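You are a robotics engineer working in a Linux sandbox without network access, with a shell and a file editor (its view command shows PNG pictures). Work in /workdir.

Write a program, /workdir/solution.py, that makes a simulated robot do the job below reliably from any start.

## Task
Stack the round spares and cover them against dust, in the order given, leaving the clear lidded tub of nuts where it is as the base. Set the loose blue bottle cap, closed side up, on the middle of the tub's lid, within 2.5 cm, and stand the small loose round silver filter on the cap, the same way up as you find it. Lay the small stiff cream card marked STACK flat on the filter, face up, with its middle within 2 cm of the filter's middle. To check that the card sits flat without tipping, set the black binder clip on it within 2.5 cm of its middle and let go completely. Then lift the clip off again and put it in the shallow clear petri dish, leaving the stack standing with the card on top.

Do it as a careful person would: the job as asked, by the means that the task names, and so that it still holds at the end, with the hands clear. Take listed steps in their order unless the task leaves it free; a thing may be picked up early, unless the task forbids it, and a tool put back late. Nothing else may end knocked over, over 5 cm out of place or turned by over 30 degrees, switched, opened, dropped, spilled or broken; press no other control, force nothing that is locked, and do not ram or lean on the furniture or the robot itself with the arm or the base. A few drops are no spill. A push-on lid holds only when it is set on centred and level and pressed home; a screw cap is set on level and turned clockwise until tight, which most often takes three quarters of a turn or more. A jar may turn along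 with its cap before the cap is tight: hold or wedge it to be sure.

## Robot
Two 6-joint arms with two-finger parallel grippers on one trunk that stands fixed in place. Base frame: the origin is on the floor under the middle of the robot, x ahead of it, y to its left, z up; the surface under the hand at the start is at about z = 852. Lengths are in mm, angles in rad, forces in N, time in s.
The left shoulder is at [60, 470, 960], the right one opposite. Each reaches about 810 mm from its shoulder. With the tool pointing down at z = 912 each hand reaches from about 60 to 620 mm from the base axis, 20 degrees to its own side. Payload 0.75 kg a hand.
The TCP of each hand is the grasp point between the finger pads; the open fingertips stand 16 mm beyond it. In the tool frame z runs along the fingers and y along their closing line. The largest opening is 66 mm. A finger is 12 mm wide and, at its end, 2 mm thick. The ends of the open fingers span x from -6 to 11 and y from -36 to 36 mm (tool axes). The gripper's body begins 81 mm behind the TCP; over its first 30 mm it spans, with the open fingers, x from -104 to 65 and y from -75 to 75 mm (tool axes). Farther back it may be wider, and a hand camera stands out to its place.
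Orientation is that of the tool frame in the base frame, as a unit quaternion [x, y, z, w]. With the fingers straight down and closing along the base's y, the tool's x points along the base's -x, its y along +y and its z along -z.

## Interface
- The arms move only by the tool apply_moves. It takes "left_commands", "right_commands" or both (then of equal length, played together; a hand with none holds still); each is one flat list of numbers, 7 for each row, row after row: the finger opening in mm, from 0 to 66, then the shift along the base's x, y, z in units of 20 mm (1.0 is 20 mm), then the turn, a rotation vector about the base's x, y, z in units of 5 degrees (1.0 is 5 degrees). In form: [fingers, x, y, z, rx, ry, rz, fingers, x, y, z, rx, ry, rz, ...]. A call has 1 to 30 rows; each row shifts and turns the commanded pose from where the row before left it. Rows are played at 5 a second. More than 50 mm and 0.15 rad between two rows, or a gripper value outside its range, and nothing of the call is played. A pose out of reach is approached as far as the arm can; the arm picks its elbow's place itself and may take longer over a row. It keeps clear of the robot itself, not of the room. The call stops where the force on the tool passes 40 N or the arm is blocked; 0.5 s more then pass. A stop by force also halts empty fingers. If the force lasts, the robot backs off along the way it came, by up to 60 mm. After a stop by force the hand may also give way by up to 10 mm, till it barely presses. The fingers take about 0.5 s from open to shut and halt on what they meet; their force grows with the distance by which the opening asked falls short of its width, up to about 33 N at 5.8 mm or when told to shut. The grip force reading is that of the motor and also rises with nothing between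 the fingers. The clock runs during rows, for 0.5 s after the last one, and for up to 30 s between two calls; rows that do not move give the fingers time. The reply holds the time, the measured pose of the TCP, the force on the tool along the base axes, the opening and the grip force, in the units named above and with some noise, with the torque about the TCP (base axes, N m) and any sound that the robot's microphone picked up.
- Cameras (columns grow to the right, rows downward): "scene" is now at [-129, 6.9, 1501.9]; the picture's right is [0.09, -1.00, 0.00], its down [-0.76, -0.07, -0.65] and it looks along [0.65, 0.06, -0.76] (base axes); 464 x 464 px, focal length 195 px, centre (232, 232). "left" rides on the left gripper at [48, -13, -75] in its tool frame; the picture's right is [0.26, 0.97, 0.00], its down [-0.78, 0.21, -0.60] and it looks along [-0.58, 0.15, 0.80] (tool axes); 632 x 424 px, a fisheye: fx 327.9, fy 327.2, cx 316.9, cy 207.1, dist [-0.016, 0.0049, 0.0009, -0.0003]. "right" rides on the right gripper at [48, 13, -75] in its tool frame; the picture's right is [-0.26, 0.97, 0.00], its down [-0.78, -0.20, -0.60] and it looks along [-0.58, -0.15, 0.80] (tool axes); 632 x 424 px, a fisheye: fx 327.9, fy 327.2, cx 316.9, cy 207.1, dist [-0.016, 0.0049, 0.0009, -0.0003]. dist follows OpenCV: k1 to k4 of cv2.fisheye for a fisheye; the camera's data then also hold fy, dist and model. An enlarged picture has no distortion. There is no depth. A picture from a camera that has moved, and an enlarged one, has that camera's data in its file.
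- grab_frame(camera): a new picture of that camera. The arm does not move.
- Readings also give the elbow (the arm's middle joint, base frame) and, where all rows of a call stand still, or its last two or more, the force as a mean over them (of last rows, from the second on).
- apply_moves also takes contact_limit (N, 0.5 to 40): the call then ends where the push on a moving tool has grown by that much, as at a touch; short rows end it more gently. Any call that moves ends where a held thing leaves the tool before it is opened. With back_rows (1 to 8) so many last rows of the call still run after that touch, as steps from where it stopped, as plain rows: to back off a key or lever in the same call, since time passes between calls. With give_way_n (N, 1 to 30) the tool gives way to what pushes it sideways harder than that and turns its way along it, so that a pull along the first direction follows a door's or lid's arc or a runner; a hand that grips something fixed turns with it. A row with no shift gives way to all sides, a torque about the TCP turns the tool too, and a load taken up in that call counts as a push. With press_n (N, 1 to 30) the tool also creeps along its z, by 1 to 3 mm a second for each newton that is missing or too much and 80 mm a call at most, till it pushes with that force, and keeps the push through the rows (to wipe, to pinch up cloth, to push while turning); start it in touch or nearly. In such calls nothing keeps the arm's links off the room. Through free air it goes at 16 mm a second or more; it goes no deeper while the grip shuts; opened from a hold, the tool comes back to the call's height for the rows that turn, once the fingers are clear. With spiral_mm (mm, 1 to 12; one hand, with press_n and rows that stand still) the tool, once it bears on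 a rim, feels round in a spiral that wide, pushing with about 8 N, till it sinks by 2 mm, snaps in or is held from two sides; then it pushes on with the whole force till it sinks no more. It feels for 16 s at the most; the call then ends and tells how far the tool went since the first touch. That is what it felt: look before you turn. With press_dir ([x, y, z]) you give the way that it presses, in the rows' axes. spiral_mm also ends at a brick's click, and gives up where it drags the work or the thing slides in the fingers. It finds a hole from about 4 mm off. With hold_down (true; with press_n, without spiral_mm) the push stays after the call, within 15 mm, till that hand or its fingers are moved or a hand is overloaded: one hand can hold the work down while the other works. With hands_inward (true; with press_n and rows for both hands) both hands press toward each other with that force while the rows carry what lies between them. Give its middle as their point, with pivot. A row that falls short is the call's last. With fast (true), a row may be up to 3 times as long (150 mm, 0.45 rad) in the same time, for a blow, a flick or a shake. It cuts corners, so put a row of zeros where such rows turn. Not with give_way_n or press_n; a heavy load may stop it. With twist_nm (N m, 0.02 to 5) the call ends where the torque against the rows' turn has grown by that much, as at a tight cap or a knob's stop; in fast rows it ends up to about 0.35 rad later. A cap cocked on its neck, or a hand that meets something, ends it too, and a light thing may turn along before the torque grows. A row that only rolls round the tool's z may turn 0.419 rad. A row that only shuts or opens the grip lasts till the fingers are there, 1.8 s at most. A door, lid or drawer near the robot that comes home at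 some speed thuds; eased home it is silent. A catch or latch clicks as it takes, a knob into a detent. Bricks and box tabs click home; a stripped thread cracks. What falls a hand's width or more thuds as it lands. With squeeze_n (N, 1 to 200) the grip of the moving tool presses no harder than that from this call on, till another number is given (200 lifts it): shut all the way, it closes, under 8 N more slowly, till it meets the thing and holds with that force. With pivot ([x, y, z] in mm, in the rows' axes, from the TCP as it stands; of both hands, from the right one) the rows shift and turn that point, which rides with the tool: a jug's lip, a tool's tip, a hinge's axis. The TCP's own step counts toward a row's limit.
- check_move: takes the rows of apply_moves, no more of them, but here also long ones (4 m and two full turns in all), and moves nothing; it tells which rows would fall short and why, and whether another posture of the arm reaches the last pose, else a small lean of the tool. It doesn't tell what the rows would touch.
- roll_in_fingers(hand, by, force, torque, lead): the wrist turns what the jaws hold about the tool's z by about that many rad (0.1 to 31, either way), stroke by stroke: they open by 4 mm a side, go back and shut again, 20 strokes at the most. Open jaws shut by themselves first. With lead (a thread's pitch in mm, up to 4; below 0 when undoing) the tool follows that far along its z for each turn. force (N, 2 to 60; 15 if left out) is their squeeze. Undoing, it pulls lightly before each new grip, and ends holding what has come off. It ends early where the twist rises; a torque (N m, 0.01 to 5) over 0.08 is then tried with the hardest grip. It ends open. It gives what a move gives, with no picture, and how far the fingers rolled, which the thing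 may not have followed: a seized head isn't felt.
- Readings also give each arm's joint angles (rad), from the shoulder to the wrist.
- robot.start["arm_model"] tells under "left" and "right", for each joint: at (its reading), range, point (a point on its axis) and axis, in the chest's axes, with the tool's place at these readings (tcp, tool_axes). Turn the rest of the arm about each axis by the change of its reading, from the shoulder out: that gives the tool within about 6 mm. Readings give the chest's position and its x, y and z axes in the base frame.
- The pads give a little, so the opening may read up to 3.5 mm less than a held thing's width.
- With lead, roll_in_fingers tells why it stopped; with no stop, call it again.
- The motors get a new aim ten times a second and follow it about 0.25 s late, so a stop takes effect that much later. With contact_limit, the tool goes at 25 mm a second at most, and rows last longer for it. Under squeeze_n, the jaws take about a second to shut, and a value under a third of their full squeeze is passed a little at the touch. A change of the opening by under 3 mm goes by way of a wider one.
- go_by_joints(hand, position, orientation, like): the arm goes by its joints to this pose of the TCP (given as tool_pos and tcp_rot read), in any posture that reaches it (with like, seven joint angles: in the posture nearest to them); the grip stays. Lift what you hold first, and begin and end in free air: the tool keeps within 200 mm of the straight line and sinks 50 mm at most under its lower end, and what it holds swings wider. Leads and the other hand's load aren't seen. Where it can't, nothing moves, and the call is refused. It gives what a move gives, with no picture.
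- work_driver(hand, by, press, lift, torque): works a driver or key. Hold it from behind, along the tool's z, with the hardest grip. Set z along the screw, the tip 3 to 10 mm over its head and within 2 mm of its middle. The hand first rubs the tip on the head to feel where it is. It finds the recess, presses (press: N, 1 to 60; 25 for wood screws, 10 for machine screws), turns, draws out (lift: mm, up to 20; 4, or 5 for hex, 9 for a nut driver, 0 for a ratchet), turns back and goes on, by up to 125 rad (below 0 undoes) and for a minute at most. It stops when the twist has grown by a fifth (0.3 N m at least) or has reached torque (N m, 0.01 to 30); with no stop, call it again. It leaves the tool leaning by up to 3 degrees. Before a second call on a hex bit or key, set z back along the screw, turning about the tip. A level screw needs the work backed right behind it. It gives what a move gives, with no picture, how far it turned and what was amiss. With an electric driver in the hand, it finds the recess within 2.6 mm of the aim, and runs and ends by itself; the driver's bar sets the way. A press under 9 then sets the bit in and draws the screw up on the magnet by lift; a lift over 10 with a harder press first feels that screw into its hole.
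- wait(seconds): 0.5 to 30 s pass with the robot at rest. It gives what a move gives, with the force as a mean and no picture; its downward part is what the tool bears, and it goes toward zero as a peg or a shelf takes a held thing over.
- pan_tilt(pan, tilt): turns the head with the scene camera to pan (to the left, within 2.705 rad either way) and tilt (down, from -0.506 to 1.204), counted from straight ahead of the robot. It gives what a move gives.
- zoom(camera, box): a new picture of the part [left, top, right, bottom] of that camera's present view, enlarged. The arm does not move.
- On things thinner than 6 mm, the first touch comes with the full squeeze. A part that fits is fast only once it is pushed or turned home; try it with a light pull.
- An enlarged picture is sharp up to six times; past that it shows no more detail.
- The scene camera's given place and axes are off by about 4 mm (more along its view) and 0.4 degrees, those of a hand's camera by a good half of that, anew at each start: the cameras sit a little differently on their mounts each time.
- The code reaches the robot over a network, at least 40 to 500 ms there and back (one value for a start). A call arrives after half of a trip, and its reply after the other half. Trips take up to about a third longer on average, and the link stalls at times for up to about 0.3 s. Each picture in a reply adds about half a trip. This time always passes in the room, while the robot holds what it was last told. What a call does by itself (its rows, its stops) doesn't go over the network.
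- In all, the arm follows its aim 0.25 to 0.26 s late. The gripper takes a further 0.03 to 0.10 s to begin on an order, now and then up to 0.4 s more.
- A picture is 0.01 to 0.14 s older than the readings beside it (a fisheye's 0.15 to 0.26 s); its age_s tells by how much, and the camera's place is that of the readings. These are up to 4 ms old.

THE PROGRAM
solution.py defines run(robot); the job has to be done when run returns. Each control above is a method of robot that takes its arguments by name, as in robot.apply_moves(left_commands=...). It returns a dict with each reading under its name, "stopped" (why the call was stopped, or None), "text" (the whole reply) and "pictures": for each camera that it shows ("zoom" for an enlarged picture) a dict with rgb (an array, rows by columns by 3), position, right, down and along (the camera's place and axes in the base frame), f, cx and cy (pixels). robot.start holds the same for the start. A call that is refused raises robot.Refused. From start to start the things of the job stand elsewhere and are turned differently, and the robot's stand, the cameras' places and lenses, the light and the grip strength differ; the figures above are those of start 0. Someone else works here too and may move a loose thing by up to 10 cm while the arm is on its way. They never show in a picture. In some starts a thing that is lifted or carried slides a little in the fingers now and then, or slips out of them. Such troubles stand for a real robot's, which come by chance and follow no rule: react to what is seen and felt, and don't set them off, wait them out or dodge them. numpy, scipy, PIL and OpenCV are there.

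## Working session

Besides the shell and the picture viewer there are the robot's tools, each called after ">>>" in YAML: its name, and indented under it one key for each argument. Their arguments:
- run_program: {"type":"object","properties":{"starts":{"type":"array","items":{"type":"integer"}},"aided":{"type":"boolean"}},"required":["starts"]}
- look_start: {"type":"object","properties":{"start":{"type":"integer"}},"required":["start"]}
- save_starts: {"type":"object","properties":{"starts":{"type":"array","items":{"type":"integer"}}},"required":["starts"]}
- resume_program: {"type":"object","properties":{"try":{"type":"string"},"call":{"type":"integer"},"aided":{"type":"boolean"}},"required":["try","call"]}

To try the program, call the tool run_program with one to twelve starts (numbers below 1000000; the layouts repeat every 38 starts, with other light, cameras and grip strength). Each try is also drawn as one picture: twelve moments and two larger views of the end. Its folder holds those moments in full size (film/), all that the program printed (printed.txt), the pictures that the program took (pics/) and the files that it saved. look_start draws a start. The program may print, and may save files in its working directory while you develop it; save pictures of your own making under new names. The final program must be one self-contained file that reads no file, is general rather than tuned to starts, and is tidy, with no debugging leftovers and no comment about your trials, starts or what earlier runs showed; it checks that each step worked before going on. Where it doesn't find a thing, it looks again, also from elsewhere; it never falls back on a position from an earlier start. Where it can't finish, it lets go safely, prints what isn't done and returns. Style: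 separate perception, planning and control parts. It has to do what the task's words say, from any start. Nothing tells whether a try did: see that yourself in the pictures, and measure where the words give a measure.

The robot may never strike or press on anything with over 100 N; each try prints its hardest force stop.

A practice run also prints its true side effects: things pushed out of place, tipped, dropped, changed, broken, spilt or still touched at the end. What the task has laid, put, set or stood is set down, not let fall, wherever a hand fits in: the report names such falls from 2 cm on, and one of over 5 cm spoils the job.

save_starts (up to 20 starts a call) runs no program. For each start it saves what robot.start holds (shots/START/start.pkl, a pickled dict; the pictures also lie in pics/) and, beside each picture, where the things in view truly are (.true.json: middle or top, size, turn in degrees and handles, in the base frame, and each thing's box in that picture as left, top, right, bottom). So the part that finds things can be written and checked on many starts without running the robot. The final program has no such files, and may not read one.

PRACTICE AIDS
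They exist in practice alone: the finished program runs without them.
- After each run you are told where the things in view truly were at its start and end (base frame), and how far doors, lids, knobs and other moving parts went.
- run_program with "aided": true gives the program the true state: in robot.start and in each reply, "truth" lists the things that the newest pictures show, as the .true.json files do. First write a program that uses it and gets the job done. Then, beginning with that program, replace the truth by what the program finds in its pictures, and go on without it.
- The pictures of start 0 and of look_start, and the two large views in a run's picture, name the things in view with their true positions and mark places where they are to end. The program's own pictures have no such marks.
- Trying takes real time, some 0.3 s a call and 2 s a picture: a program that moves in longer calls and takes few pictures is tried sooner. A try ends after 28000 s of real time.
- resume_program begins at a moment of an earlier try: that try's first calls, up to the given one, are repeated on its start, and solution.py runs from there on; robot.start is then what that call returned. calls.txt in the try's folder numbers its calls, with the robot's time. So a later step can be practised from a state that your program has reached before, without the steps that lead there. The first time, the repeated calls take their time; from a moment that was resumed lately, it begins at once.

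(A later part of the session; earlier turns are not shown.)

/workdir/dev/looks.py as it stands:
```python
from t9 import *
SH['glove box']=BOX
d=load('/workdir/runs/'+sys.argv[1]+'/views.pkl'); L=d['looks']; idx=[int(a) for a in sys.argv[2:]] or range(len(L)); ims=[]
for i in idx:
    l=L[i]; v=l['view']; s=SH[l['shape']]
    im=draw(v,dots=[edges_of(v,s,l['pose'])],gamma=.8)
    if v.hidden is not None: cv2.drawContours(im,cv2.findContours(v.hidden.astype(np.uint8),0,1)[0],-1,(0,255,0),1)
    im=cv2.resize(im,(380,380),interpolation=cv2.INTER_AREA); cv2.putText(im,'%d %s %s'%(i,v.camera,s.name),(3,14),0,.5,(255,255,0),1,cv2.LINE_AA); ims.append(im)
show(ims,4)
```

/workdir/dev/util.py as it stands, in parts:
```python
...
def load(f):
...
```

>>> run_program:
  starts: [38,39,40,41,42,43,44,45,46,47,48,49]
  aided: true

```text
start 38: the program ran to its end; ended at 351 s after 190 calls; force stops 0; side effects: none; picture: runs/022_start38/film.png
truly, at the start (base frame, mm): cap middle [600.0, 250.0, 865.0], turned -90.0 degrees; tub lid middle [581.0, 148.0, 973.0], turned 81.0 degrees; spare filter middle [495.0, 333.0, 863.0], turned -175.0 degrees; sample card middle [420.0, -205.0, 918.0], turned -90.0 degrees; binder clip middle [483.0, -32.0, 858.0], turned 76.0 degrees; weighing dish top [333.0, 158.0, 856.0], turned -134.0 degrees; pump button middle [274.0, 747.0, 1042.0], slid to -0.0 (shut 0.0, open 2.0); right lid latch middle [298.0, 685.0, 978.0], turned to 90.0 degrees (shut 0.0, open 90.0); print button middle [275.0, 842.0, 1042.0], slid to -0.0 (shut 0.0, open 2.0); printer flap middle [273.0, 795.0, 985.0], turned to 0.0 degrees (shut 0.0, open 80.0); ignite key middle [295.0, 917.0, 1128.0], slid to -0.0 (shut 0.0, open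 2.0); analyser lid middle [330.0, 932.0, 1181.0], turned to 183.5 degrees (shut 0.0, open 184.0); clip jaw middle [483.0, -31.0, 864.0], turned to -0.0 degrees (shut 0.0, open 35.0); heater switch middle [297.0, 982.0, 1134.0], turned to -11.0 degrees (shut -11.0, open 11.0); power button middle [275.0, 813.0, 914.0], slid to -0.0 (shut 0.0, open 2.0); petri dish middle [333.0, 158.0, 859.0], turned -134.0 degrees
truly, at the end (base frame, mm): cap middle [580.0, 150.0, 987.0], turned -54.0 degrees; tub lid middle [579.0, 149.0, 973.0], turned 82.0 degrees; spare filter middle [579.0, 151.0, 1011.0], turned -162.0 degrees; sample card middle [577.0, 151.0, 1023.0], turned -59.0 degrees; binder clip middle [343.0, 162.0, 862.0], turned 74.0 degrees; weighing dish top [335.0, 165.0, 856.0], turned -134.0 degrees; box of nitrile gloves middle [420.0, -270.0, 885.0], turned -90.0 degrees; left toolbox latch middle [582.0, -389.0, 991.0], turned to -0.0 degrees (shut 0.0, open 100.0); right lid latch middle [298.0, 685.0, 978.0], turned to 90.0 degrees (shut 0.0, open 90.0); clip jaw middle [342.0, 162.0, 868.0], turned to -0.0 degrees (shut 0.0, open 35.0); petri dish middle [335.0, 165.0, 859.0], turned -134.0 degrees
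truly, parts that move: pump button slides from 0 (shut) to 2 (open) mm: -0 at the start, -0 to -0 on the way, -0 at the end; right lid latch turns from 0 (shut) to 90 (open) degrees: 90 at the start, 90 to 90 on the way, 90 at the end; print button slides from 0 (shut) to 2 (open) mm: -0 at the start, -0 to -0 on the way, -0 at the end; printer flap turns from 0 (shut) to 80 (open) degrees: 0 at the start, 0 to 0 on the way, 0 at the end; ignite key slides from 0 (shut) to 2 (open) mm: -0 at the start, -0 to -0 on the way, -0 at the end; analyser lid turns from 0 (shut) to 184 (open) degrees: 183.5 at the start, 183.5 to 183.5 on the way, 183.5 at the end; clip jaw turns from 0 (shut) to 35 (open) degrees: -0 at the start, -0 to -0 on the way, -0 at the end; heater switch turns from -11 (shut) to 11 (open) degrees: -11 at the start, -11 to -11 on the way, -11 at the end
The stack stands with the card on top, and the clip is in the dish.

start 39: the program ran to its end; ended at 364 s after 198 calls; force stops 0; side effects: none; picture: runs/022_start39/film.png
truly, at the start (base frame, mm): cap middle [600.0, 200.0, 865.0], turned -90.0 degrees; tub lid middle [635.0, 54.0, 973.0], turned 50.0 degrees; spare filter middle [392.0, 239.0, 863.0], turned -124.0 degrees; sample card middle [420.0, -255.0, 918.0], turned -90.0 degrees; binder clip middle [498.0, -122.0, 858.0], turned -145.0 degrees; weighing dish top [402.0, 94.0, 856.0], turned 49.0 degrees; box of nitrile gloves middle [420.0, -320.0, 885.0], turned -90.0 degrees; clip jaw middle [498.0, -123.0, 864.0], turned to -0.0 degrees (shut 0.0, open 35.0); petri dish middle [402.0, 94.0, 859.0], turned 49.0 degrees; mains connector middle [554.0, -111.0, 860.0], turned 0.0 degrees; result slip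 middle [547.0, -340.0, 852.0], its own corners [[522.0, -260.0, 852.0], [522.0, -420.0, 852.0], [572.0, -420.0, 853.0], [572.0, -260.0, 852.0]], 100% lying open; left toolbox latch middle [582.0, -439.0, 991.0], turned to -0.0 degrees (shut 0.0, open 100.0); pen middle [587.0, -350.0, 857.0], turned -90.0 degrees; calibration record middle [662.0, -147.0, 852.0], its own corners [[588.0, -42.0, 852.0], [588.0, -252.0, 852.0], [736.0, -252.0, 852.0], [736.0, -42.0, 853.0]], 100% lying open; tub of tube nuts middle [635.0, 54.0, 911.0], turned 50.0 degrees
truly, at the end (base frame, mm): cap middle [628.0, 60.0, 987.0], turned -117.0 degrees; tub lid middle [634.0, 54.0, 973.0], turned 50.0 degrees; spare filter middle [629.0, 59.0, 1011.0], turned -102.0 degrees; sample card middle [627.0, 60.0, 1023.0], turned -69.0 degrees; binder clip middle [406.0, 97.0, 862.0], turned -167.0 degrees; weighing dish top [405.0, 95.0, 856.0], turned 48.0 degrees; right lid latch middle [298.0, 635.0, 978.0], turned to 90.0 degrees (shut 0.0, open 90.0); box of nitrile gloves middle [420.0, -320.0, 885.0], turned -90.0 degrees; left toolbox latch middle [582.0, -439.0, 991.0], turned to -0.0 degrees (shut 0.0, open 100.0); printer flap middle [272.0, 745.0, 985.0], turned to 0.0 degrees (shut 0.0, open 80.0)
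truly, parts that move: clip jaw turns from 0 (shut) to 35 (open) degrees: -0 at the start, -0 to -0 on the way, -0 at the end; left toolbox latch turns from 0 (shut) to 100 (open) degrees: -0 at the start, -0 to -0 on the way, -0 at the end; right lid latch turns from 0 (shut) to 90 (open) degrees: 90 at the start, 90 to 90 on the way, 90 at the end; pump button slides from 0 (shut) to 2 (open) mm: -0 at the start, -0 to -0 on the way, -0 at the end; printer flap turns from 0 (shut) to 80 (open) degrees: 0 at the start, 0 to 0 on the way, 0 at the end; print button slides from 0 (shut) to 2 (open) mm: -0 at the start, -0 to -0 on the way, -0 at the end; tool drawer slides from 0 (shut) to 360 (open) mm: 0 at the start, 0 to 0 on the way, 0 at the end
The stack stands with the card on top, and the clip is in the dish.

start 40: the program ran to its end; ended at 480 s after 224 calls; force stops 0; side effects: none; picture: runs/022_start40/film.png
truly, at the start (base frame, mm): cap middle [600.0, 250.0, 865.0], turned -90.0 degrees; tub lid middle [435.0, 42.0, 973.0], turned 167.0 degrees; spare filter middle [424.0, 308.0, 863.0], turned 78.0 degrees; sample card middle [420.0, -205.0, 918.0], turned -90.0 degrees; binder clip middle [481.0, -87.0, 858.0], turned 51.0 degrees; weighing dish top [454.0, 217.0, 856.0], turned 18.0 degrees; pump button middle [273.0, 747.0, 1042.0], slid to -0.0 (shut 0.0, open 2.0); right lid latch middle [298.0, 685.0, 978.0], turned to 90.0 degrees (shut 0.0, open 90.0); read key middle [293.0, 805.0, 1128.0], slid to -0.0 (shut 0.0, open 2.0); printer flap middle [272.0, 795.0, 985.0], turned to -0.0 degrees (shut 0.0, open 80.0); span key middle [293.0, 842.0, 1128.0], slid to -0.0 (shut 0.0, open 2.0); print button middle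 [275.0, 843.0, 1042.0], slid to -0.0 (shut 0.0, open 2.0); power button middle [275.0, 813.0, 914.0], slid to -0.0 (shut 0.0, open 2.0); tub of tube nuts middle [435.0, 42.0, 911.0], turned 167.0 degrees; box of nitrile gloves middle [420.0, -270.0, 885.0], turned -90.0 degrees; clip jaw middle [480.0, -86.0, 864.0], turned to -0.0 degrees (shut 0.0, open 35.0)
truly, at the end (base frame, mm): cap middle [435.0, 43.0, 987.0], turned -129.0 degrees; tub lid middle [433.0, 45.0, 973.0], turned 167.0 degrees; spare filter middle [435.0, 45.0, 1011.0], turned 73.0 degrees; sample card middle [434.0, 46.0, 1023.0], turned -65.0 degrees; binder clip middle [461.0, 220.0, 862.0], turned 92.0 degrees; weighing dish top [453.0, 224.0, 856.0], turned 18.0 degrees; left toolbox latch middle [582.0, -389.0, 991.0], turned to -0.0 degrees (shut 0.0, open 100.0); box of nitrile gloves middle [420.0, -270.0, 885.0], turned -90.0 degrees; right lid latch middle [298.0, 685.0, 978.0], turned to 90.0 degrees (shut 0.0, open 90.0); clip jaw middle [460.0, 220.0, 868.0], turned to -0.0 degrees (shut 0.0, open 35.0); petri dish middle [453.0, 224.0, 859.0], turned 18.0 degrees; mains adaptor middle [554.0, -436.0, 873.0], turned -90.0 degrees
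truly, parts that move: pump button slides from 0 (shut) to 2 (open) mm: -0 at the start, -0 to -0 on the way, -0 at the end; right lid latch turns from 0 (shut) to 90 (open) degrees: 90 at the start, 90 to 90 on the way, 90 at the end; read key slides from 0 (shut) to 2 (open) mm: -0 at the start, -0 to -0 on the way, -0 at the end; printer flap turns from 0 (shut) to 80 (open) degrees: -0 at the start, -0 to -0 on the way, -0 at the end; span key slides from 0 (shut) to 2 (open) mm: -0 at the start, -0 to -0 on the way, -0 at the end; print button slides from 0 (shut) to 2 (open) mm: -0 at the start, -0 to -0 on the way, -0 at the end; power button slides from 0 (shut) to 2 (open) mm: -0 at the start, -0 to -0 on the way, -0 at the end; clip jaw turns from 0 (shut) to 35 (open) degrees: -0 at the start, -0 to -0 on the way, -0 at the end
The stack stands with the card on top, and the clip is in the dish.

start 41: the program ran to its end; ended at 384 s after 197 calls; force stops 0; side effects: none; picture: runs/022_start41/film.png
truly, at the start (base frame, mm): cap middle [600.0, 200.0, 865.0], turned -90.0 degrees; tub lid middle [559.0, 75.0, 973.0], turned -122.0 degrees; spare filter middle [415.0, 253.0, 863.0], turned -10.0 degrees; sample card middle [420.0, -255.0, 918.0], turned -90.0 degrees; binder clip middle [424.0, -162.0, 858.0], turned 40.0 degrees; weighing dish top [404.0, 91.0, 856.0], turned 144.0 degrees; read key middle [293.0, 755.0, 1128.0], slid to -0.0 (shut 0.0, open 2.0); span key middle [293.0, 792.0, 1128.0], slid to -0.0 (shut 0.0, open 2.0); pump button middle [273.0, 697.0, 1042.0], slid to -0.0 (shut 0.0, open 2.0); print button middle [275.0, 792.0, 1042.0], slid to -0.0 (shut 0.0, open 2.0); ignite key middle [295.0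, 867.0, 1128.0], slid to -0.0 (shut 0.0, open 2.0); analyser lid middle [330.0, 882.0, 1181.0], turned to 183.5 degrees (shut 0.0, open 184.0); printer flap middle [272.0, 745.0, 985.0], turned to 0.0 degrees (shut 0.0, open 80.0); right lid latch middle [298.0, 635.0, 978.0], turned to 90.0 degrees (shut 0.0, open 90.0); clip jaw middle [423.0, -161.0, 864.0], turned to -0.0 degrees (shut 0.0, open 35.0); box of nitrile gloves middle [420.0, -320.0, 885.0], turned -90.0 degrees
truly, at the end (base frame, mm): cap middle [559.0, 75.0, 987.0], turned -91.0 degrees; tub lid middle [556.0, 80.0, 973.0], turned -122.0 degrees; spare filter middle [558.0, 76.0, 1011.0], turned -52.0 degrees; sample card middle [557.0, 76.0, 1023.0], turned -75.0 degrees; binder clip middle [410.0, 88.0, 862.0], turned 77.0 degrees; weighing dish top [399.0, 92.0, 856.0], turned 144.0 degrees; right lid latch middle [298.0, 635.0, 978.0], turned to 90.0 degrees (shut 0.0, open 90.0); box of nitrile gloves middle [420.0, -320.0, 885.0], turned -90.0 degrees; left toolbox latch middle [582.0, -439.0, 991.0], turned to -0.0 degrees (shut 0.0, open 100.0); printer flap middle [272.0, 745.0, 985.0], turned to 0.0 degrees (shut 0.0, open 80.0); tube cap middle [638.0, 468.0, 953.0], turned -90.0 degrees
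truly, parts that move: read key slides from 0 (shut) to 2 (open) mm: -0 at the start, -0 to -0 on the way, -0 at the end; span key slides from 0 (shut) to 2 (open) mm: -0 at the start, -0 to -0 on the way, -0 at the end; pump button slides from 0 (shut) to 2 (open) mm: -0 at the start, -0 to -0 on the way, -0 at the end; print button slides from 0 (shut) to 2 (open) mm: -0 at the start, -0 to -0 on the way, -0 at the end; ignite key slides from 0 (shut) to 2 (open) mm: -0 at the start, -0 to -0 on the way, -0 at the end; analyser lid turns from 0 (shut) to 184 (open) degrees: 183.5 at the start, 183.5 to 183.5 on the way, 183.5 at the end; printer flap turns from 0 (shut) to 80 (open) degrees: 0 at the start, 0 to 0 on the way, 0 at the end; right lid latch turns from 0 (shut) to 90 (open) degrees: 90 at the start, 90 to 90 on the way, 90 at the end
The stack stands with the card on top, and the clip is in the dish.

start 42: the program ran to its end; ended at 365 s after 194 calls; force stops 0; side effects: none; picture: runs/022_start42/film.png
truly, at the start (base frame, mm): cap middle [650.0, 300.0, 865.0], turned -90.0 degrees; tub lid middle [647.0, 178.0, 973.0], turned 60.0 degrees; spare filter middle [470.0, 424.0, 863.0], turned 51.0 degrees; sample card middle [470.0, -155.0, 918.0], turned -90.0 degrees; binder clip middle [544.0, -8.0, 858.0], turned -136.0 degrees; weighing dish top [400.0, 214.0, 856.0], turned 54.0 degrees; pump button middle [323.0, 797.0, 1042.0], slid to -0.0 (shut 0.0, open 2.0); right lid latch middle [348.0, 735.0, 978.0], turned to 90.0 degrees (shut 0.0, open 90.0); printer flap middle [322.0, 845.0, 985.0], turned to 0.0 degrees (shut 0.0, open 80.0); span key middle [343.0, 892.0, 1128.0], slid to -0.0 (shut 0.0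, open 2.0); print button middle [325.0, 892.0, 1042.0], slid to -0.0 (shut 0.0, open 2.0); box of nitrile gloves middle [470.0, -220.0, 885.0], turned -90.0 degrees; analyser lid middle [380.0, 982.0, 1181.0], turned to 183.5 degrees (shut 0.0, open 184.0); clip jaw middle [545.0, -9.0, 864.0], turned to -0.0 degrees (shut 0.0, open 35.0); dust cap middle [320.0, 996.0, 916.0], turned -91.0 degrees; petri dish middle [400.0, 214.0, 859.0], turned 54.0 degrees
truly, at the end (base frame, mm): cap middle [646.0, 177.0, 987.0], turned -91.0 degrees; tub lid middle [644.0, 180.0, 973.0], turned 60.0 degrees; spare filter middle [645.0, 179.0, 1011.0], turned 59.0 degrees; sample card middle [643.0, 181.0, 1023.0], turned -60.0 degrees; binder clip middle [402.0, 214.0, 862.0], turned -155.0 degrees; weighing dish top [400.0, 214.0, 856.0], turned 54.0 degrees; clip jaw middle [402.0, 214.0, 868.0], turned to -0.0 degrees (shut 0.0, open 35.0); box of nitrile gloves middle [470.0, -220.0, 885.0], turned -90.0 degrees; petri dish middle [400.0, 214.0, 859.0], turned 54.0 degrees; left toolbox latch middle [632.0, -339.0, 991.0], turned to -0.0 degrees (shut 0.0, open 100.0); right lid latch middle [348.0, 735.0, 978.0], turned to 90.0 degrees (shut 0.0, open 90.0)
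truly, parts that move: pump button slides from 0 (shut) to 2 (open) mm: -0 at the start, -0 to -0 on the way, -0 at the end; right lid latch turns from 0 (shut) to 90 (open) degrees: 90 at the start, 90 to 90 on the way, 90 at the end; printer flap turns from 0 (shut) to 80 (open) degrees: 0 at the start, 0 to 0 on the way, 0 at the end; span key slides from 0 (shut) to 2 (open) mm: -0 at the start, -0 to -0 on the way, -0 at the end; print button slides from 0 (shut) to 2 (open) mm: -0 at the start, -0 to -0 on the way, -0 at the end; analyser lid turns from 0 (shut) to 184 (open) degrees: 183.5 at the start, 183.5 to 183.5 on the way, 183.5 at the end; clip jaw turns from 0 (shut) to 35 (open) degrees: -0 at the start, -0 to -0 on the way, -0 at the end; left toolbox latch turns from 0 (shut) to 100 (open) degrees: -0 at the start, -0 to -0 on the way, -0 at the end
The stack stands with the card on top, and the clip is in the dish.

start 43: the program ran to its end; ended at 388 s after 194 calls; force stops 0; side effects: none; picture: runs/022_start43/film.png
truly, at the start (base frame, mm): cap middle [550.0, 250.0, 865.0], turned -90.0 degrees; tub lid middle [540.0, 127.0, 973.0], turned 172.0 degrees; spare filter middle [478.0, 366.0, 863.0], turned 3.0 degrees; sample card middle [370.0, -205.0, 918.0], turned -90.0 degrees; binder clip middle [381.0, -113.0, 858.0], turned -11.0 degrees; weighing dish top [354.0, 71.0, 856.0], turned -173.0 degrees; read key middle [243.0, 805.0, 1128.0], slid to -0.0 (shut 0.0, open 2.0); span key middle [243.0, 842.0, 1128.0], slid to -0.0 (shut 0.0, open 2.0); pump button middle [223.0, 747.0, 1042.0], slid to -0.0 (shut 0.0, open 2.0); zero key middle [244.0, 879.0, 1128.0], slid to -0.0 (shut 0.0, open 2.0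); right lid latch middle [248.0, 685.0, 978.0], turned to 90.0 degrees (shut 0.0, open 90.0); printer flap middle [222.0, 795.0, 985.0], turned to 0.0 degrees (shut 0.0, open 80.0); analyser lid middle [280.0, 932.0, 1181.0], turned to 183.5 degrees (shut 0.0, open 184.0); clip jaw middle [381.0, -113.0, 864.0], turned to -0.0 degrees (shut 0.0, open 35.0); petri dish middle [354.0, 71.0, 859.0], turned -173.0 degrees; box of nitrile gloves middle [370.0, -270.0, 885.0], turned -90.0 degrees
truly, at the end (base frame, mm): cap middle [538.0, 127.0, 987.0], turned -83.0 degrees; tub lid middle [537.0, 130.0, 973.0], turned 171.0 degrees; spare filter middle [538.0, 129.0, 1011.0], turned 3.0 degrees; sample card middle [536.0, 130.0, 1023.0], turned -68.0 degrees; binder clip middle [355.0, 66.0, 862.0], turned 0.0 degrees; weighing dish top [354.0, 71.0, 856.0], turned -173.0 degrees; left toolbox latch middle [532.0, -389.0, 991.0], turned to -0.0 degrees (shut 0.0, open 100.0); box of nitrile gloves middle [370.0, -270.0, 885.0], turned -90.0 degrees; right lid latch middle [248.0, 685.0, 978.0], turned to 90.0 degrees (shut 0.0, open 90.0); mains adaptor middle [504.0, -436.0, 873.0], turned -90.0 degrees; toolbox lid middle [629.0, -510.0, 1020.0], turned to -0.0 degrees (shut 0.0, open 105.0); right toolbox latch middle [542.0, -629.0, 991.0], turned to -0.0 degrees (shut 0.0, open 100.0); toolbox handle middle [648.0, -509.0, 1033.0], turned to -0.0 degrees (shut 0.0, open 95.0); result slip middle [497.0, -290.0, 852.0], its own corners [[472.0, -210.0, 852.0], [472.0, -370.0, 852.0], [522.0, -370.0, 853.0], [522.0, -210.0, 852.0]], 100% lying open
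truly, parts that move: read key slides from 0 (shut) to 2 (open) mm: -0 at the start, -0 to -0 on the way, -0 at the end; span key slides from 0 (shut) to 2 (open) mm: -0 at the start, -0 to -0 on the way, -0 at the end; pump button slides from 0 (shut) to 2 (open) mm: -0 at the start, -0 to -0 on the way, -0 at the end; zero key slides from 0 (shut) to 2 (open) mm: -0 at the start, -0 to -0 on the way, -0 at the end; right lid latch turns from 0 (shut) to 90 (open) degrees: 90 at the start, 90 to 90 on the way, 90 at the end; printer flap turns from 0 (shut) to 80 (open) degrees: 0 at the start, 0 to 0 on the way, 0 at the end; analyser lid turns from 0 (shut) to 184 (open) degrees: 183.5 at the start, 183.5 to 183.5 on the way, 183.5 at the end; clip jaw turns from 0 (shut) to 35 (open) degrees: -0 at the start, -0 to -0 on the way, -0 at the end
The stack stands with the card on top, and the clip is in the dish.

start 44: the program ran to its end; ended at 467 s after 229 calls; force stops 0; side effects: none; picture: runs/022_start44/film.png
truly, at the start (base frame, mm): cap middle [650.0, 200.0, 865.0], turned -90.0 degrees; tub lid middle [657.0, 83.0, 973.0], turned 62.0 degrees; spare filter middle [392.0, 195.0, 863.0], turned 98.0 degrees; sample card middle [470.0, -255.0, 918.0], turned -90.0 degrees; binder clip middle [545.0, -152.0, 858.0], turned 172.0 degrees; weighing dish top [495.0, 4.0, 856.0], turned -48.0 degrees; pump button middle [323.0, 697.0, 1042.0], slid to -0.0 (shut 0.0, open 2.0); print button middle [325.0, 792.0, 1042.0], slid to -0.0 (shut 0.0, open 2.0); right lid latch middle [348.0, 635.0, 978.0], turned to 90.0 degrees (shut 0.0, open 90.0); analyser lid middle [380.0, 882.0, 1181.0], turned to 183.5 degrees (shut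 0.0, open 184.0); printer flap middle [322.0, 745.0, 985.0], turned to 0.0 degrees (shut 0.0, open 80.0); box of nitrile gloves middle [470.0, -320.0, 885.0], turned -90.0 degrees; clip jaw middle [545.0, -152.0, 864.0], turned to -0.0 degrees (shut 0.0, open 35.0); petri dish middle [495.0, 4.0, 859.0], turned -48.0 degrees; power button middle [325.0, 763.0, 914.0], slid to -0.0 (shut 0.0, open 2.0); mains connector middle [604.0, -111.0, 860.0], turned 0.0 degrees
truly, at the end (base frame, mm): cap middle [646.0, 90.0, 987.0], turned -86.0 degrees; tub lid middle [655.0, 84.0, 973.0], turned 62.0 degrees; spare filter middle [647.0, 90.0, 1011.0], turned 78.0 degrees; sample card middle [646.0, 90.0, 1023.0], turned -67.0 degrees; binder clip middle [503.0, 1.0, 862.0], turned 75.0 degrees; weighing dish top [495.0, 4.0, 856.0], turned -48.0 degrees; right lid latch middle [348.0, 635.0, 978.0], turned to 90.0 degrees (shut 0.0, open 90.0); box of nitrile gloves middle [470.0, -320.0, 885.0], turned -90.0 degrees; left toolbox latch middle [632.0, -439.0, 991.0], turned to -0.0 degrees (shut 0.0, open 100.0); printer flap middle [322.0, 745.0, 985.0], turned to 0.0 degrees (shut 0.0, open 80.0)
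truly, parts that move: pump button slides from 0 (shut) to 2 (open) mm: -0 at the start, -0 to -0 on the way, -0 at the end; print button slides from 0 (shut) to 2 (open) mm: -0 at the start, -0 to -0 on the way, -0 at the end; right lid latch turns from 0 (shut) to 90 (open) degrees: 90 at the start, 90 to 90 on the way, 90 at the end; analyser lid turns from 0 (shut) to 184 (open) degrees: 183.5 at the start, 183.5 to 183.5 on the way, 183.5 at the end; printer flap turns from 0 (shut) to 80 (open) degrees: 0 at the start, 0 to 0 on the way, 0 at the end; clip jaw turns from 0 (shut) to 35 (open) degrees: -0 at the start, -0 to -0 on the way, -0 at the end; power button slides from 0 (shut) to 2 (open) mm: -0 at the start, -0 to -0 on the way, -0 at the end; left toolbox latch turns from 0 (shut) to 100 (open) degrees: -0 at the start, -0 to -0 on the way, -0 at the end
The stack stands with the card on top, and the clip is in the dish.

start 45: the program ran to its end; ended at 455 s after 224 calls; force stops 0; side effects: none; picture: runs/022_start45/film.png
truly, at the start (base frame, mm): cap middle [650.0, 200.0, 865.0], turned -90.0 degrees; tub lid middle [620.0, 85.0, 973.0], turned -155.0 degrees; spare filter middle [504.0, 265.0, 863.0], turned 32.0 degrees; sample card middle [470.0, -255.0, 918.0], turned -90.0 degrees; weighing dish top [402.0, 49.0, 856.0], turned -121.0 degrees; read key middle [343.0, 755.0, 1128.0], slid to -0.0 (shut 0.0, open 2.0); pump button middle [324.0, 697.0, 1042.0], slid to -0.0 (shut 0.0, open 2.0); span key middle [343.0, 792.0, 1128.0], slid to -0.0 (shut 0.0, open 2.0); right lid latch middle [348.0, 635.0, 978.0], turned to 90.0 degrees (shut 0.0, open 90.0); zero key middle [344.0, 829.0, 1128.0],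 slid to -0.0 (shut 0.0, open 2.0); print button middle [325.0, 792.0, 1042.0], slid to -0.0 (shut 0.0, open 2.0); printer flap middle [323.0, 745.0, 985.0], turned to -0.0 degrees (shut 0.0, open 80.0); ignite key middle [345.0, 867.0, 1128.0], slid to -0.0 (shut 0.0, open 2.0); analyser lid middle [380.0, 882.0, 1181.0], turned to 183.5 degrees (shut 0.0, open 184.0); petri dish middle [402.0, 49.0, 859.0], turned -121.0 degrees; heater switch middle [347.0, 932.0, 1134.0], turned to -11.0 degrees (shut -11.0, open 11.0)
truly, at the end (base frame, mm): cap middle [616.0, 88.0, 987.0], turned -95.0 degrees; tub lid middle [619.0, 86.0, 973.0], turned -154.0 degrees; spare filter middle [614.0, 86.0, 1011.0], turned 54.0 degrees; sample card middle [612.0, 86.0, 1023.0], turned -75.0 degrees; binder clip middle [404.0, 44.0, 862.0], turned 9.0 degrees; weighing dish top [402.0, 49.0, 856.0], turned -121.0 degrees; right lid latch middle [348.0, 635.0, 978.0], turned to 90.0 degrees (shut 0.0, open 90.0); box of nitrile gloves middle [469.0, -320.0, 885.0], turned -90.0 degrees; left toolbox latch middle [632.0, -439.0, 991.0], turned to -0.0 degrees (shut 0.0, open 100.0); printer flap middle [323.0, 745.0, 985.0], turned to -0.0 degrees (shut 0.0, open 80.0)
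truly, parts that move: read key slides from 0 (shut) to 2 (open) mm: -0 at the start, -0 to -0 on the way, -0 at the end; pump button slides from 0 (shut) to 2 (open) mm: -0 at the start, -0 to -0 on the way, -0 at the end; span key slides from 0 (shut) to 2 (open) mm: -0 at the start, -0 to -0 on the way, -0 at the end; right lid latch turns from 0 (shut) to 90 (open) degrees: 90 at the start, 90 to 90 on the way, 90 at the end; zero key slides from 0 (shut) to 2 (open) mm: -0 at the start, -0 to -0 on the way, -0 at the end; print button slides from 0 (shut) to 2 (open) mm: -0 at the start, -0 to -0 on the way, -0 at the end; printer flap turns from 0 (shut) to 80 (open) degrees: -0 at the start, -0 to -0 on the way, -0 at the end; ignite key slides from 0 (shut) to 2 (open) mm: -0 at the start, -0 to -0 on the way, -0 at the end
The stack stands with the card on top, and the clip is in the dish.

start 46: the program ran to its end; ended at 435 s after 225 calls; force stops 0; side effects: none; picture: runs/022_start46/film.png
truly, at the start (base frame, mm): cap middle [600.0, 200.0, 865.0], turned -90.0 degrees; tub lid middle [564.0, 61.0, 973.0], turned -44.0 degrees; spare filter middle [490.0, 284.0, 863.0], turned 118.0 degrees; sample card middle [420.0, -255.0, 918.0], turned -90.0 degrees; binder clip middle [477.0, -159.0, 858.0], turned 172.0 degrees; weighing dish top [378.0, 144.0, 856.0], turned -126.0 degrees; read key middle [292.0, 755.0, 1128.0], slid to -0.0 (shut 0.0, open 2.0); pump button middle [273.0, 697.0, 1042.0], slid to -0.0 (shut 0.0, open 2.0); span key middle [293.0, 792.0, 1128.0], slid to -0.0 (shut 0.0, open 2.0); zero key middle [294.0, 830.0, 1128.0], slid to -0.0 (shut 0.0, open 2.0); right lid latch middle [297.0, 635.0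, 978.0], turned to 90.0 degrees (shut 0.0, open 90.0); print button middle [275.0, 793.0, 1042.0], slid to -0.0 (shut 0.0, open 2.0); printer flap middle [272.0, 746.0, 985.0], turned to -0.0 degrees (shut 0.0, open 80.0); ignite key middle [295.0, 867.0, 1128.0], slid to -0.0 (shut 0.0, open 2.0); analyser lid middle [330.0, 882.0, 1181.0], turned to 183.5 degrees (shut 0.0, open 184.0); heater switch middle [297.0, 932.0, 1134.0], turned to -11.0 degrees (shut -11.0, open 11.0)
truly, at the end (base frame, mm): cap middle [561.0, 63.0, 987.0], turned -85.0 degrees; tub lid middle [560.0, 63.0, 973.0], turned -44.0 degrees; spare filter middle [561.0, 63.0, 1011.0], turned 109.0 degrees; sample card middle [559.0, 64.0, 1023.0], turned -76.0 degrees; binder clip middle [376.0, 142.0, 862.0], turned -98.0 degrees; weighing dish top [378.0, 144.0, 856.0], turned -126.0 degrees; right lid latch middle [297.0, 635.0, 978.0], turned to 90.0 degrees (shut 0.0, open 90.0); box of nitrile gloves middle [420.0, -320.0, 885.0], turned -90.0 degrees; left toolbox latch middle [582.0, -439.0, 991.0], turned to -0.0 degrees (shut 0.0, open 100.0); clip jaw middle [377.0, 142.0, 868.0], turned to -0.0 degrees (shut 0.0, open 35.0); petri dish middle [378.0, 144.0, 859.0], turned -126.0 degrees
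truly, parts that move: read key slides from 0 (shut) to 2 (open) mm: -0 at the start, -0 to -0 on the way, -0 at the end; pump button slides from 0 (shut) to 2 (open) mm: -0 at the start, -0 to -0 on the way, -0 at the end; span key slides from 0 (shut) to 2 (open) mm: -0 at the start, -0 to -0 on the way, -0 at the end; zero key slides from 0 (shut) to 2 (open) mm: -0 at the start, -0 to -0 on the way, -0 at the end; right lid latch turns from 0 (shut) to 90 (open) degrees: 90 at the start, 90 to 90 on the way, 90 at the end; print button slides from 0 (shut) to 2 (open) mm: -0 at the start, -0 to -0 on the way, -0 at the end; printer flap turns from 0 (shut) to 80 (open) degrees: -0 at the start, -0 to -0 on the way, -0 at the end; ignite key slides from 0 (shut) to 2 (open) mm: -0 at the start, -0 to -0 on the way, -0 at the end
Trouble: the filter is not where it was
The stack stands with the card on top, and the clip is in the dish.

start 47: the program ran to its end; ended at 425 s after 221 calls; force stops 0; side effects: none; picture: runs/022_start47/film.png
truly, at the start (base frame, mm): cap middle [650.0, 250.0, 865.0], turned -90.0 degrees; tub lid middle [577.0, 87.0, 973.0], turned 88.0 degrees; spare filter middle [576.0, 215.0, 863.0], turned -92.0 degrees; sample card middle [470.0, -205.0, 918.0], turned -90.0 degrees; binder clip middle [458.0, -117.0, 858.0], turned 174.0 degrees; weighing dish top [408.0, 24.0, 856.0], turned 45.0 degrees; pump button middle [324.0, 747.0, 1042.0], slid to -0.0 (shut 0.0, open 2.0); right lid latch middle [348.0, 685.0, 978.0], turned to 90.0 degrees (shut 0.0, open 90.0); printer flap middle [323.0, 795.0, 985.0], turned to 0.0 degrees (shut 0.0, open 80.0); clip jaw middle [458.0, -117.0, 864.0], turned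 to -0.0 degrees (shut 0.0, open 35.0); petri dish middle [408.0, 24.0, 859.0], turned 45.0 degrees; analyser lid middle [380.0, 932.0, 1181.0], turned to 183.5 degrees (shut 0.0, open 184.0); box of nitrile gloves middle [470.0, -270.0, 885.0], turned -90.0 degrees; dust cap middle [321.0, 946.0, 916.0], turned -91.0 degrees; right fuse cap middle [323.0, 984.0, 915.0], turned -91.0 degrees; mains connector middle [604.0, -61.0, 860.0], turned 0.0 degrees
truly, at the end (base frame, mm): cap middle [576.0, 88.0, 987.0], turned -89.0 degrees; tub lid middle [574.0, 90.0, 973.0], turned 88.0 degrees; spare filter middle [576.0, 88.0, 1011.0], turned -86.0 degrees; sample card middle [575.0, 88.0, 1023.0], turned -74.0 degrees; binder clip middle [404.0, 23.0, 862.0], turned -114.0 degrees; weighing dish top [406.0, 20.0, 856.0], turned 44.0 degrees; right lid latch middle [348.0, 685.0, 978.0], turned to 90.0 degrees (shut 0.0, open 90.0); box of nitrile gloves middle [470.0, -270.0, 885.0], turned -90.0 degrees; left toolbox latch middle [632.0, -389.0, 991.0], turned to -0.0 degrees (shut 0.0, open 100.0)
truly, parts that move: pump button slides from 0 (shut) to 2 (open) mm: -0 at the start, -0 to -0 on the way, -0 at the end; right lid latch turns from 0 (shut) to 90 (open) degrees: 90 at the start, 90 to 90 on the way, 90 at the end; printer flap turns from 0 (shut) to 80 (open) degrees: 0 at the start, 0 to 0 on the way, 0 at the end; clip jaw turns from 0 (shut) to 35 (open) degrees: -0 at the start, -0 to -0 on the way, -0 at the end; analyser lid turns from 0 (shut) to 184 (open) degrees: 183.5 at the start, 183.5 to 183.5 on the way, 183.5 at the end; left toolbox latch turns from 0 (shut) to 100 (open) degrees: -0 at the start, -0 to -0 on the way, -0 at the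 end; tool drawer slides from 0 (shut) to 360 (open) mm: 0 at the start, 0 to 0 on the way, 0 at the end
The stack stands with the card on top, and the clip is in the dish.

start 48: the program ran to its end; ended at 484 s after 213 calls; force stops 0; side effects: none; picture: runs/022_start48/film.png
truly, at the start (base frame, mm): cap middle [550.0, 250.0, 865.0], turned -90.0 degrees; tub lid middle [617.0, 95.0, 973.0], turned -118.0 degrees; spare filter middle [457.0, 140.0, 863.0], turned 115.0 degrees; sample card middle [370.0, -205.0, 918.0], turned -90.0 degrees; binder clip middle [389.0, -108.0, 858.0], turned -60.0 degrees; weighing dish top [274.0, 181.0, 856.0], turned 143.0 degrees; pump button middle [224.0, 747.0, 1042.0], slid to -0.0 (shut 0.0, open 2.0); print button middle [225.0, 842.0, 1042.0], slid to -0.0 (shut 0.0, open 2.0); right lid latch middle [248.0, 685.0, 978.0], turned to 90.0 degrees (shut 0.0, open 90.0); printer flap middle [223.0, 795.0, 985.0], turned to 0.0 degrees (shut 0.0, open 80.0); analyser lid middle [280.0, 932.0, 1181.0], turned to 183.5 degrees (shut 0.0, open 184.0); clip jaw middle [390.0, -108.0, 864.0], turned to -0.0 degrees (shut 0.0, open 35.0); box of nitrile gloves middle [370.0, -270.0, 885.0], turned -90.0 degrees; power button middle [225.0, 813.0, 914.0], slid to -0.0 (shut 0.0, open 2.0); mains connector middle [504.0, -61.0, 860.0], turned 0.0 degrees; dust cap middle [221.0, 946.0, 916.0], turned -91.0 degrees
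truly, at the end (base frame, mm): cap middle [617.0, 94.0, 987.0], turned -121.0 degrees; tub lid middle [615.0, 96.0, 973.0], turned -118.0 degrees; spare filter middle [616.0, 94.0, 1011.0], turned 91.0 degrees; sample card middle [613.0, 93.0, 1023.0], turned -62.0 degrees; binder clip middle [389.0, -108.0, 858.0], turned -60.0 degrees; weighing dish top [274.0, 181.0, 856.0], turned 143.0 degrees; left toolbox latch middle [532.0, -389.0, 991.0], turned to -0.0 degrees (shut 0.0, open 100.0); box of nitrile gloves middle [374.0, -258.0, 885.0], turned -90.0 degrees; right lid latch middle [248.0, 685.0, 978.0], turned to 90.0 degrees (shut 0.0, open 90.0); mains adaptor middle [504.0, -436.0, 873.0], turned -90.0 degrees; toolbox lid middle [629.0, -510.0, 1020.0], turned to -0.0 degrees (shut 0.0, open 105.0); petri dish middle [274.0, 181.0, 859.0], turned 143.0 degrees; right toolbox latch middle [542.0, -629.0, 991.0], turned to -0.0 degrees (shut 0.0, open 100.0); toolbox handle middle [648.0, -509.0, 1033.0], turned to -0.0 degrees (shut 0.0, open 95.0); tube cap middle [588.0, 518.0, 953.0], turned -90.0 degrees; result slip middle [497.0, -290.0, 852.0], its own corners [[472.0, -210.0, 852.0], [472.0, -370.0, 852.0], [522.0, -370.0, 853.0], [522.0, -210.0, 852.0]], 100% lying open
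truly, parts that move: pump button slides from 0 (shut) to 2 (open) mm: -0 at the start, -0 to -0 on the way, -0 at the end; print button slides from 0 (shut) to 2 (open) mm: -0 at the start, -0 to -0 on the way, -0 at the end; right lid latch turns from 0 (shut) to 90 (open) degrees: 90 at the start, 90 to 90 on the way, 90 at the end; printer flap turns from 0 (shut) to 80 (open) degrees: 0 at the start, 0 to 0 on the way, 0 at the end; analyser lid turns from 0 (shut) to 184 (open) degrees: 183.5 at the start, 183.5 to 183.5 on the way, 183.5 at the end; clip jaw turns from 0 (shut) to 35 (open) degrees: -0 at the start, -0 to -0 on the way, -0 at the end; power button slides from 0 (shut) to 2 (open) mm: -0 at the start, -0 to -0 on the way, -0 at the end; left toolbox latch turns from 0 (shut) to 100 (open) degrees: -0 at the start, -0 to -0 on the way, -0 at the end
Trouble: the card is not where it was
Stopped: no hand can bring the clip to the card
Not done: set the clip on the card and let go
Not done: put the clip in the dish
Not done: leave the stack standing with the card on top

start 49: the program ran to its end; ended at 363 s after 190 calls; force stops 0; side effects: none; picture: runs/022_start49/film.png
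truly, at the start (base frame, mm): cap middle [650.0, 300.0, 865.0], turned -90.0 degrees; tub lid middle [664.0, 173.0, 973.0], turned 154.0 degrees; spare filter middle [557.0, 365.0, 863.0], turned -85.0 degrees; sample card middle [470.0, -155.0, 918.0], turned -90.0 degrees; binder clip middle [553.0, -28.0, 858.0], turned 41.0 degrees; weighing dish top [483.0, 157.0, 856.0], turned 15.0 degrees; box of nitrile gloves middle [470.0, -220.0, 885.0], turned -90.0 degrees; petri dish middle [483.0, 157.0, 859.0], turned 15.0 degrees; clip jaw middle [552.0, -27.0, 864.0], turned to -0.0 degrees (shut 0.0, open 35.0); mains connector middle [604.0, -11.0, 860.0], turned 0.0 degrees; result slip middle [597.0, -240.0, 852.0], its own corners [[572.0, -160.0, 852.0], [572.0, -320.0, 852.0], [622.0, -320.0, 853.0], [622.0, -160.0, 852.0]], 100% lying open; tub of tube nuts middle [664.0, 173.0, 911.0], turned 154.0 degrees
truly, at the end (base frame, mm): cap middle [662.0, 171.0, 987.0], turned -53.0 degrees; tub lid middle [663.0, 174.0, 973.0], turned 154.0 degrees; spare filter middle [663.0, 171.0, 1011.0], turned -71.0 degrees; sample card middle [659.0, 171.0, 1023.0], turned -61.0 degrees; weighing dish top [480.0, 157.0, 856.0], turned 15.0 degrees; box of nitrile gloves middle [470.0, -220.0, 885.0], turned -90.0 degrees; left toolbox latch middle [632.0, -339.0, 991.0], turned to -0.0 degrees (shut 0.0, open 100.0); right lid latch middle [348.0, 735.0, 978.0], turned to 90.0 degrees (shut 0.0, open 90.0)
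truly, parts that move: clip jaw turns from 0 (shut) to 35 (open) degrees: -0 at the start, -0 to -0 on the way, -0 at the end; right lid latch turns from 0 (shut) to 90 (open) degrees: 90 at the start, 90 to 90 on the way, 90 at the end; left toolbox latch turns from 0 (shut) to 100 (open) degrees: -0 at the start, -0 to -0 on the way, -0 at the end; tool drawer slides from 0 (shut) to 360 (open) mm: 0 at the start, 0 to 0 on the way, 0 at the end; toolbox lid turns from 0 (shut) to 105 (open) degrees: -0 at the start, -0 to -0 on the way, -0 at the end; toolbox handle turns from 0 (shut) to 95 (open) degrees: -0 at the start, -0 to -0 on the way, -0 at the end
The stack stands with the card on top, and the clip is in the dish.
```

```bash
cd /workdir/runs; grep  "MISHAP\|slide\|pressed\|dragged\|slid\|search card\|search glove\|search clip\|plan c\|\] (\[\|relay\|later\|scene glove" 022_start48/log.txt | sed 's/np.float64//g' | cut -c1-190; tail -12 022_start49/log.txt | cut -c1-200; cat ../dev/t33.py; cd ../dev; python3 looks.py 022_start48 $(python3 -c "
from t9 import *
d=load('../runs/022_start48/views.pkl')['looks']; print(*[i for i,l in enumerate(d) if l['shape'] in('clip','glove box')][-8:])")
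```

```text
[44 t78 v-1] search card scene [(0.67, [363.0, -204.0, 918.0]), (0.42, [529.0, -30.0, 918.0]), (0.42, [562.0, -55.0, 918.0])]
[45 t78 v-1] search glove box scene [(0.38, [365.0, -268.0, 852.0]), (0.24, [405.0, -266.0, 852.0]), (0.23, [274.0, -268.0, 852.0])]
[45 t78 v-1] search clip scene [(0.49, [382.0, -107.0, 852.0]), (0.27, [736.0, 441.0, 852.0]), (0.25, [665.0, -92.0, 852.0])]
[48 t78 v2] plan cap 1.01
[106 t215 v27] scene glove box 0.36 [0.31 0.25 0.  ] -0.16
[106 t215 v27] plan card 2.22
[107 t215 v28] clip later 5.43
[112 t234 v30] MISHAP the card is not where it was
[117 t246 v32] search card scene [(0.75, [358.0, -264.0, 918.0])]
[119 t246 v34] scene glove box 0.35 [ 0.24 -2.14  0.  ] 0.38
[119 t246 v34] plan card inf
[119 t246 v34] slide [((3.8), array([-0., 64.,  0.])), ((5.5), array([-37.,  -0.,   0.])), ((inf), array([  0., -76.,   0.])), ((inf), array([51.,  0.,  0.]))]
[133 t284 v34] pressed right [-2.18  2.13  2.4 ] [-0.23 61.    0.  ]
[135 t297 v34] dragged [ 0.82 64.46  5.52]
[138 t308 v34] search card scene [(0.72, [358.0, -264.0, 918.0])]
[139 t308 v34] search glove box scene [(0.41, [365.0, -270.0, 852.0]), (0.27, [367.0, -269.0, 852.0]), (0.24, [392.0, -270.0, 852.0])]
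[140 t308 v35] TRUE slid ('card', ([365.0, -266.0, 918.0], -93.0, 0, [918.0, 918.0])) ('filter', ([616.0, 94.0, 1011.0], 91.0, 0, [1000.0, 1022.0]))
[140 t308 v35] ([370.0, -270.0, 885.0], -90.0, 0, [852.0, 918.0])
[143 t308 v38] scene glove box 0.37 [0.27 0.22 0.  ] 0.20
[143 t308 v38] plan card inf
[143 t308 v38] slide [((3.8), array([-0., 65.,  0.])), ((5.5), array([-37.,  -0.,   0.])), ((inf), array([  0., -75.,   0.])), ((inf), array([51.,  0.,  0.]))]
[153 t339 v38] pressed right [2.   0.17 2.37] [-0.16 61.    0.  ]
[156 t353 v38] dragged [ 4.39 60.8   2.29]
[159 t364 v38] search card scene [(0.78, [363.0, -214.0, 918.0])]
[160 t364 v38] search glove box scene [(0.38, [368.0, -263.0, 852.0]), (0.28, [392.0, -263.0, 852.0]), (0.21, [406.0, -261.0, 852.0])]
[161 t364 v39] TRUE slid ('card', ([370.0, -215.0, 918.0], -92.0, 0, [918.0, 918.0])) ('filter', ([616.0, 94.0, 1011.0], 91.0, 0, [1000.0, 1022.0]))
[161 t364 v39] ([373.0, -263.0, 885.0], -89.0, 0, [852.0, 918.0])
[164 t364 v42] scene glove box 0.40 [-0.03 -0.4   0.  ] 0.10
[164 t364 v42] plan card inf
[164 t364 v42] slide [((3.3), array([-0., 20.,  0.])), ((4.9), array([-39.,  -0.,   0.])), ((inf), array([   1., -119.,    0.])), ((inf), array([49.,  0.,  0.]))]
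[175 t396 v42] pressed right [-0.8   3.52  2.09] [-0.29 31.39  0.  ]
[176 t403 v42] dragged [-1.84 35.61  1.95]
[179 t414 v42] search card scene [(0.75, [366.0, -188.0, 918.0])]
[180 t414 v42] search glove box scene [(0.33, [369.0, -256.0, 852.0]), (0.3, [369.0, -256.0, 852.0]), (0.21, [274.0, -256.0, 852.0])]
[181 t414 v43] TRUE slid ('card', ([372.0, -190.0, 918.0], -92.0, 0, [918.0, 918.0])) ('filter', ([616.0, 94.0, 1011.0], 91.0, 0, [1000.0, 1022.0]))
[181 t414 v43] ([374.0, -258.0, 885.0], -90.0, 0, [852.0, 918.0])
[184 t414 v46] scene glove box 0.36 [0.22 0.37 0.  ] -0.23
[184 t414 v46] plan card 2.18
[185 t414 v47] clip later inf
[185 t414 v47] relay left inf None
[213 t482 v58] plan clip inf
[213 t482 v58] relay left inf None
[180 t342 v58] settle 1.09
[181 t342 v59] close dish 0.49 [-0.39  0.51 -0.43] 0.00
[182 t342 v60] held clip 0.54 [-0.17  0.19 -0.17] [0.06 0.12 0.11] 25.40
[183 t347 v60] eased [-0.44  0.33  1.96]
[184 t347 v61] TRUE down ('clip', ([486.0, 151.0, 862.0], 25.0, 0, [856.0, 869.0])) ('card', ([659.0, 171.0, 1023.0], -61.0, 0, [1022.0, 1023.0]))
[189 t363 v62] scene clip 0.66 [ 0.33 -0.67  0.  ] 2.30
[189 t363 v62] DONE clip dish
[189 t363 v62] TRUE done ('clip', ([485.0, 151.0, 862.0], 25.0, 0, [856.0, 868.0])) ('card', ([659.0, 171.0, 1023.0], -61.0, 0, [1022.0, 1023.0]))
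[190 t363 v63] scene card 0.89 [-0.19  0.22  0.  ] -0.13
[190 t363 v63] DONE card filter
[190 t363 v63] TRUE done ('card', ([659.0, 171.0, 1023.0], -61.0, 0, [1022.0, 1023.0])) ('filter', ([663.0, 171.0, 1011.0], -71.0, 0, [1000.0, 1022.0]))
[190 t363 v63] cpu 56.47
from t14 import *
for n in [int(a) for a in sys.argv[1:]] or sorted(int(d) for d in os.listdir('/workdir/shots')):
    try: r=room_of(n)
    except KeyError: print(n,'nokey'); continue
    L=Planner(r,'left'); tub=r.places[TUB].at; spot=tub+122*UP; d=(L.model.shoulder-tub)*[1,1,0]
    if norm(d)<650: continue
    spot=spot+unit(d)*np.clip(norm(d)-675,0,15); out=[]
    for s in (CAP,FILTER,CARD,CLIP):
        if s is CLIP:
            o=[]
            for g in GRIPS[CLIP][::5]:
                pl=L.place(s,g,spot)
                if pl: o.append('%d:%.2f'%(np.degrees(np.arccos(-g.hand.axes[2,2])),L.posture(pl.pose@g.hand)[2]))
            out.append(' '.join(o[:len(o)//2]))
        plan=L.transfer(s,spot)
        if plan is None: out.append(s.name+' none'); break
        pl=L.place(s,plan.grip,spot); h=plan.pose@plan.grip.yielding@plan.grip.hand
        out.append('%s t%d q%.2f cl%.0f c%.1f'%(s.name,round(np.degrees(np.arccos(-h.axes[2,2]))),min(L.posture(x)[2] for x in place_poses(s,pl.pose,plan.grip)),r.clearances(L.model,L.posture(h),66,s)[1],plan.cost))
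        r.places[s]=pl.pose; spot=spot+s.height*UP
    print(n,round(norm(d)),*out,sep=' | ',flush=True)
```

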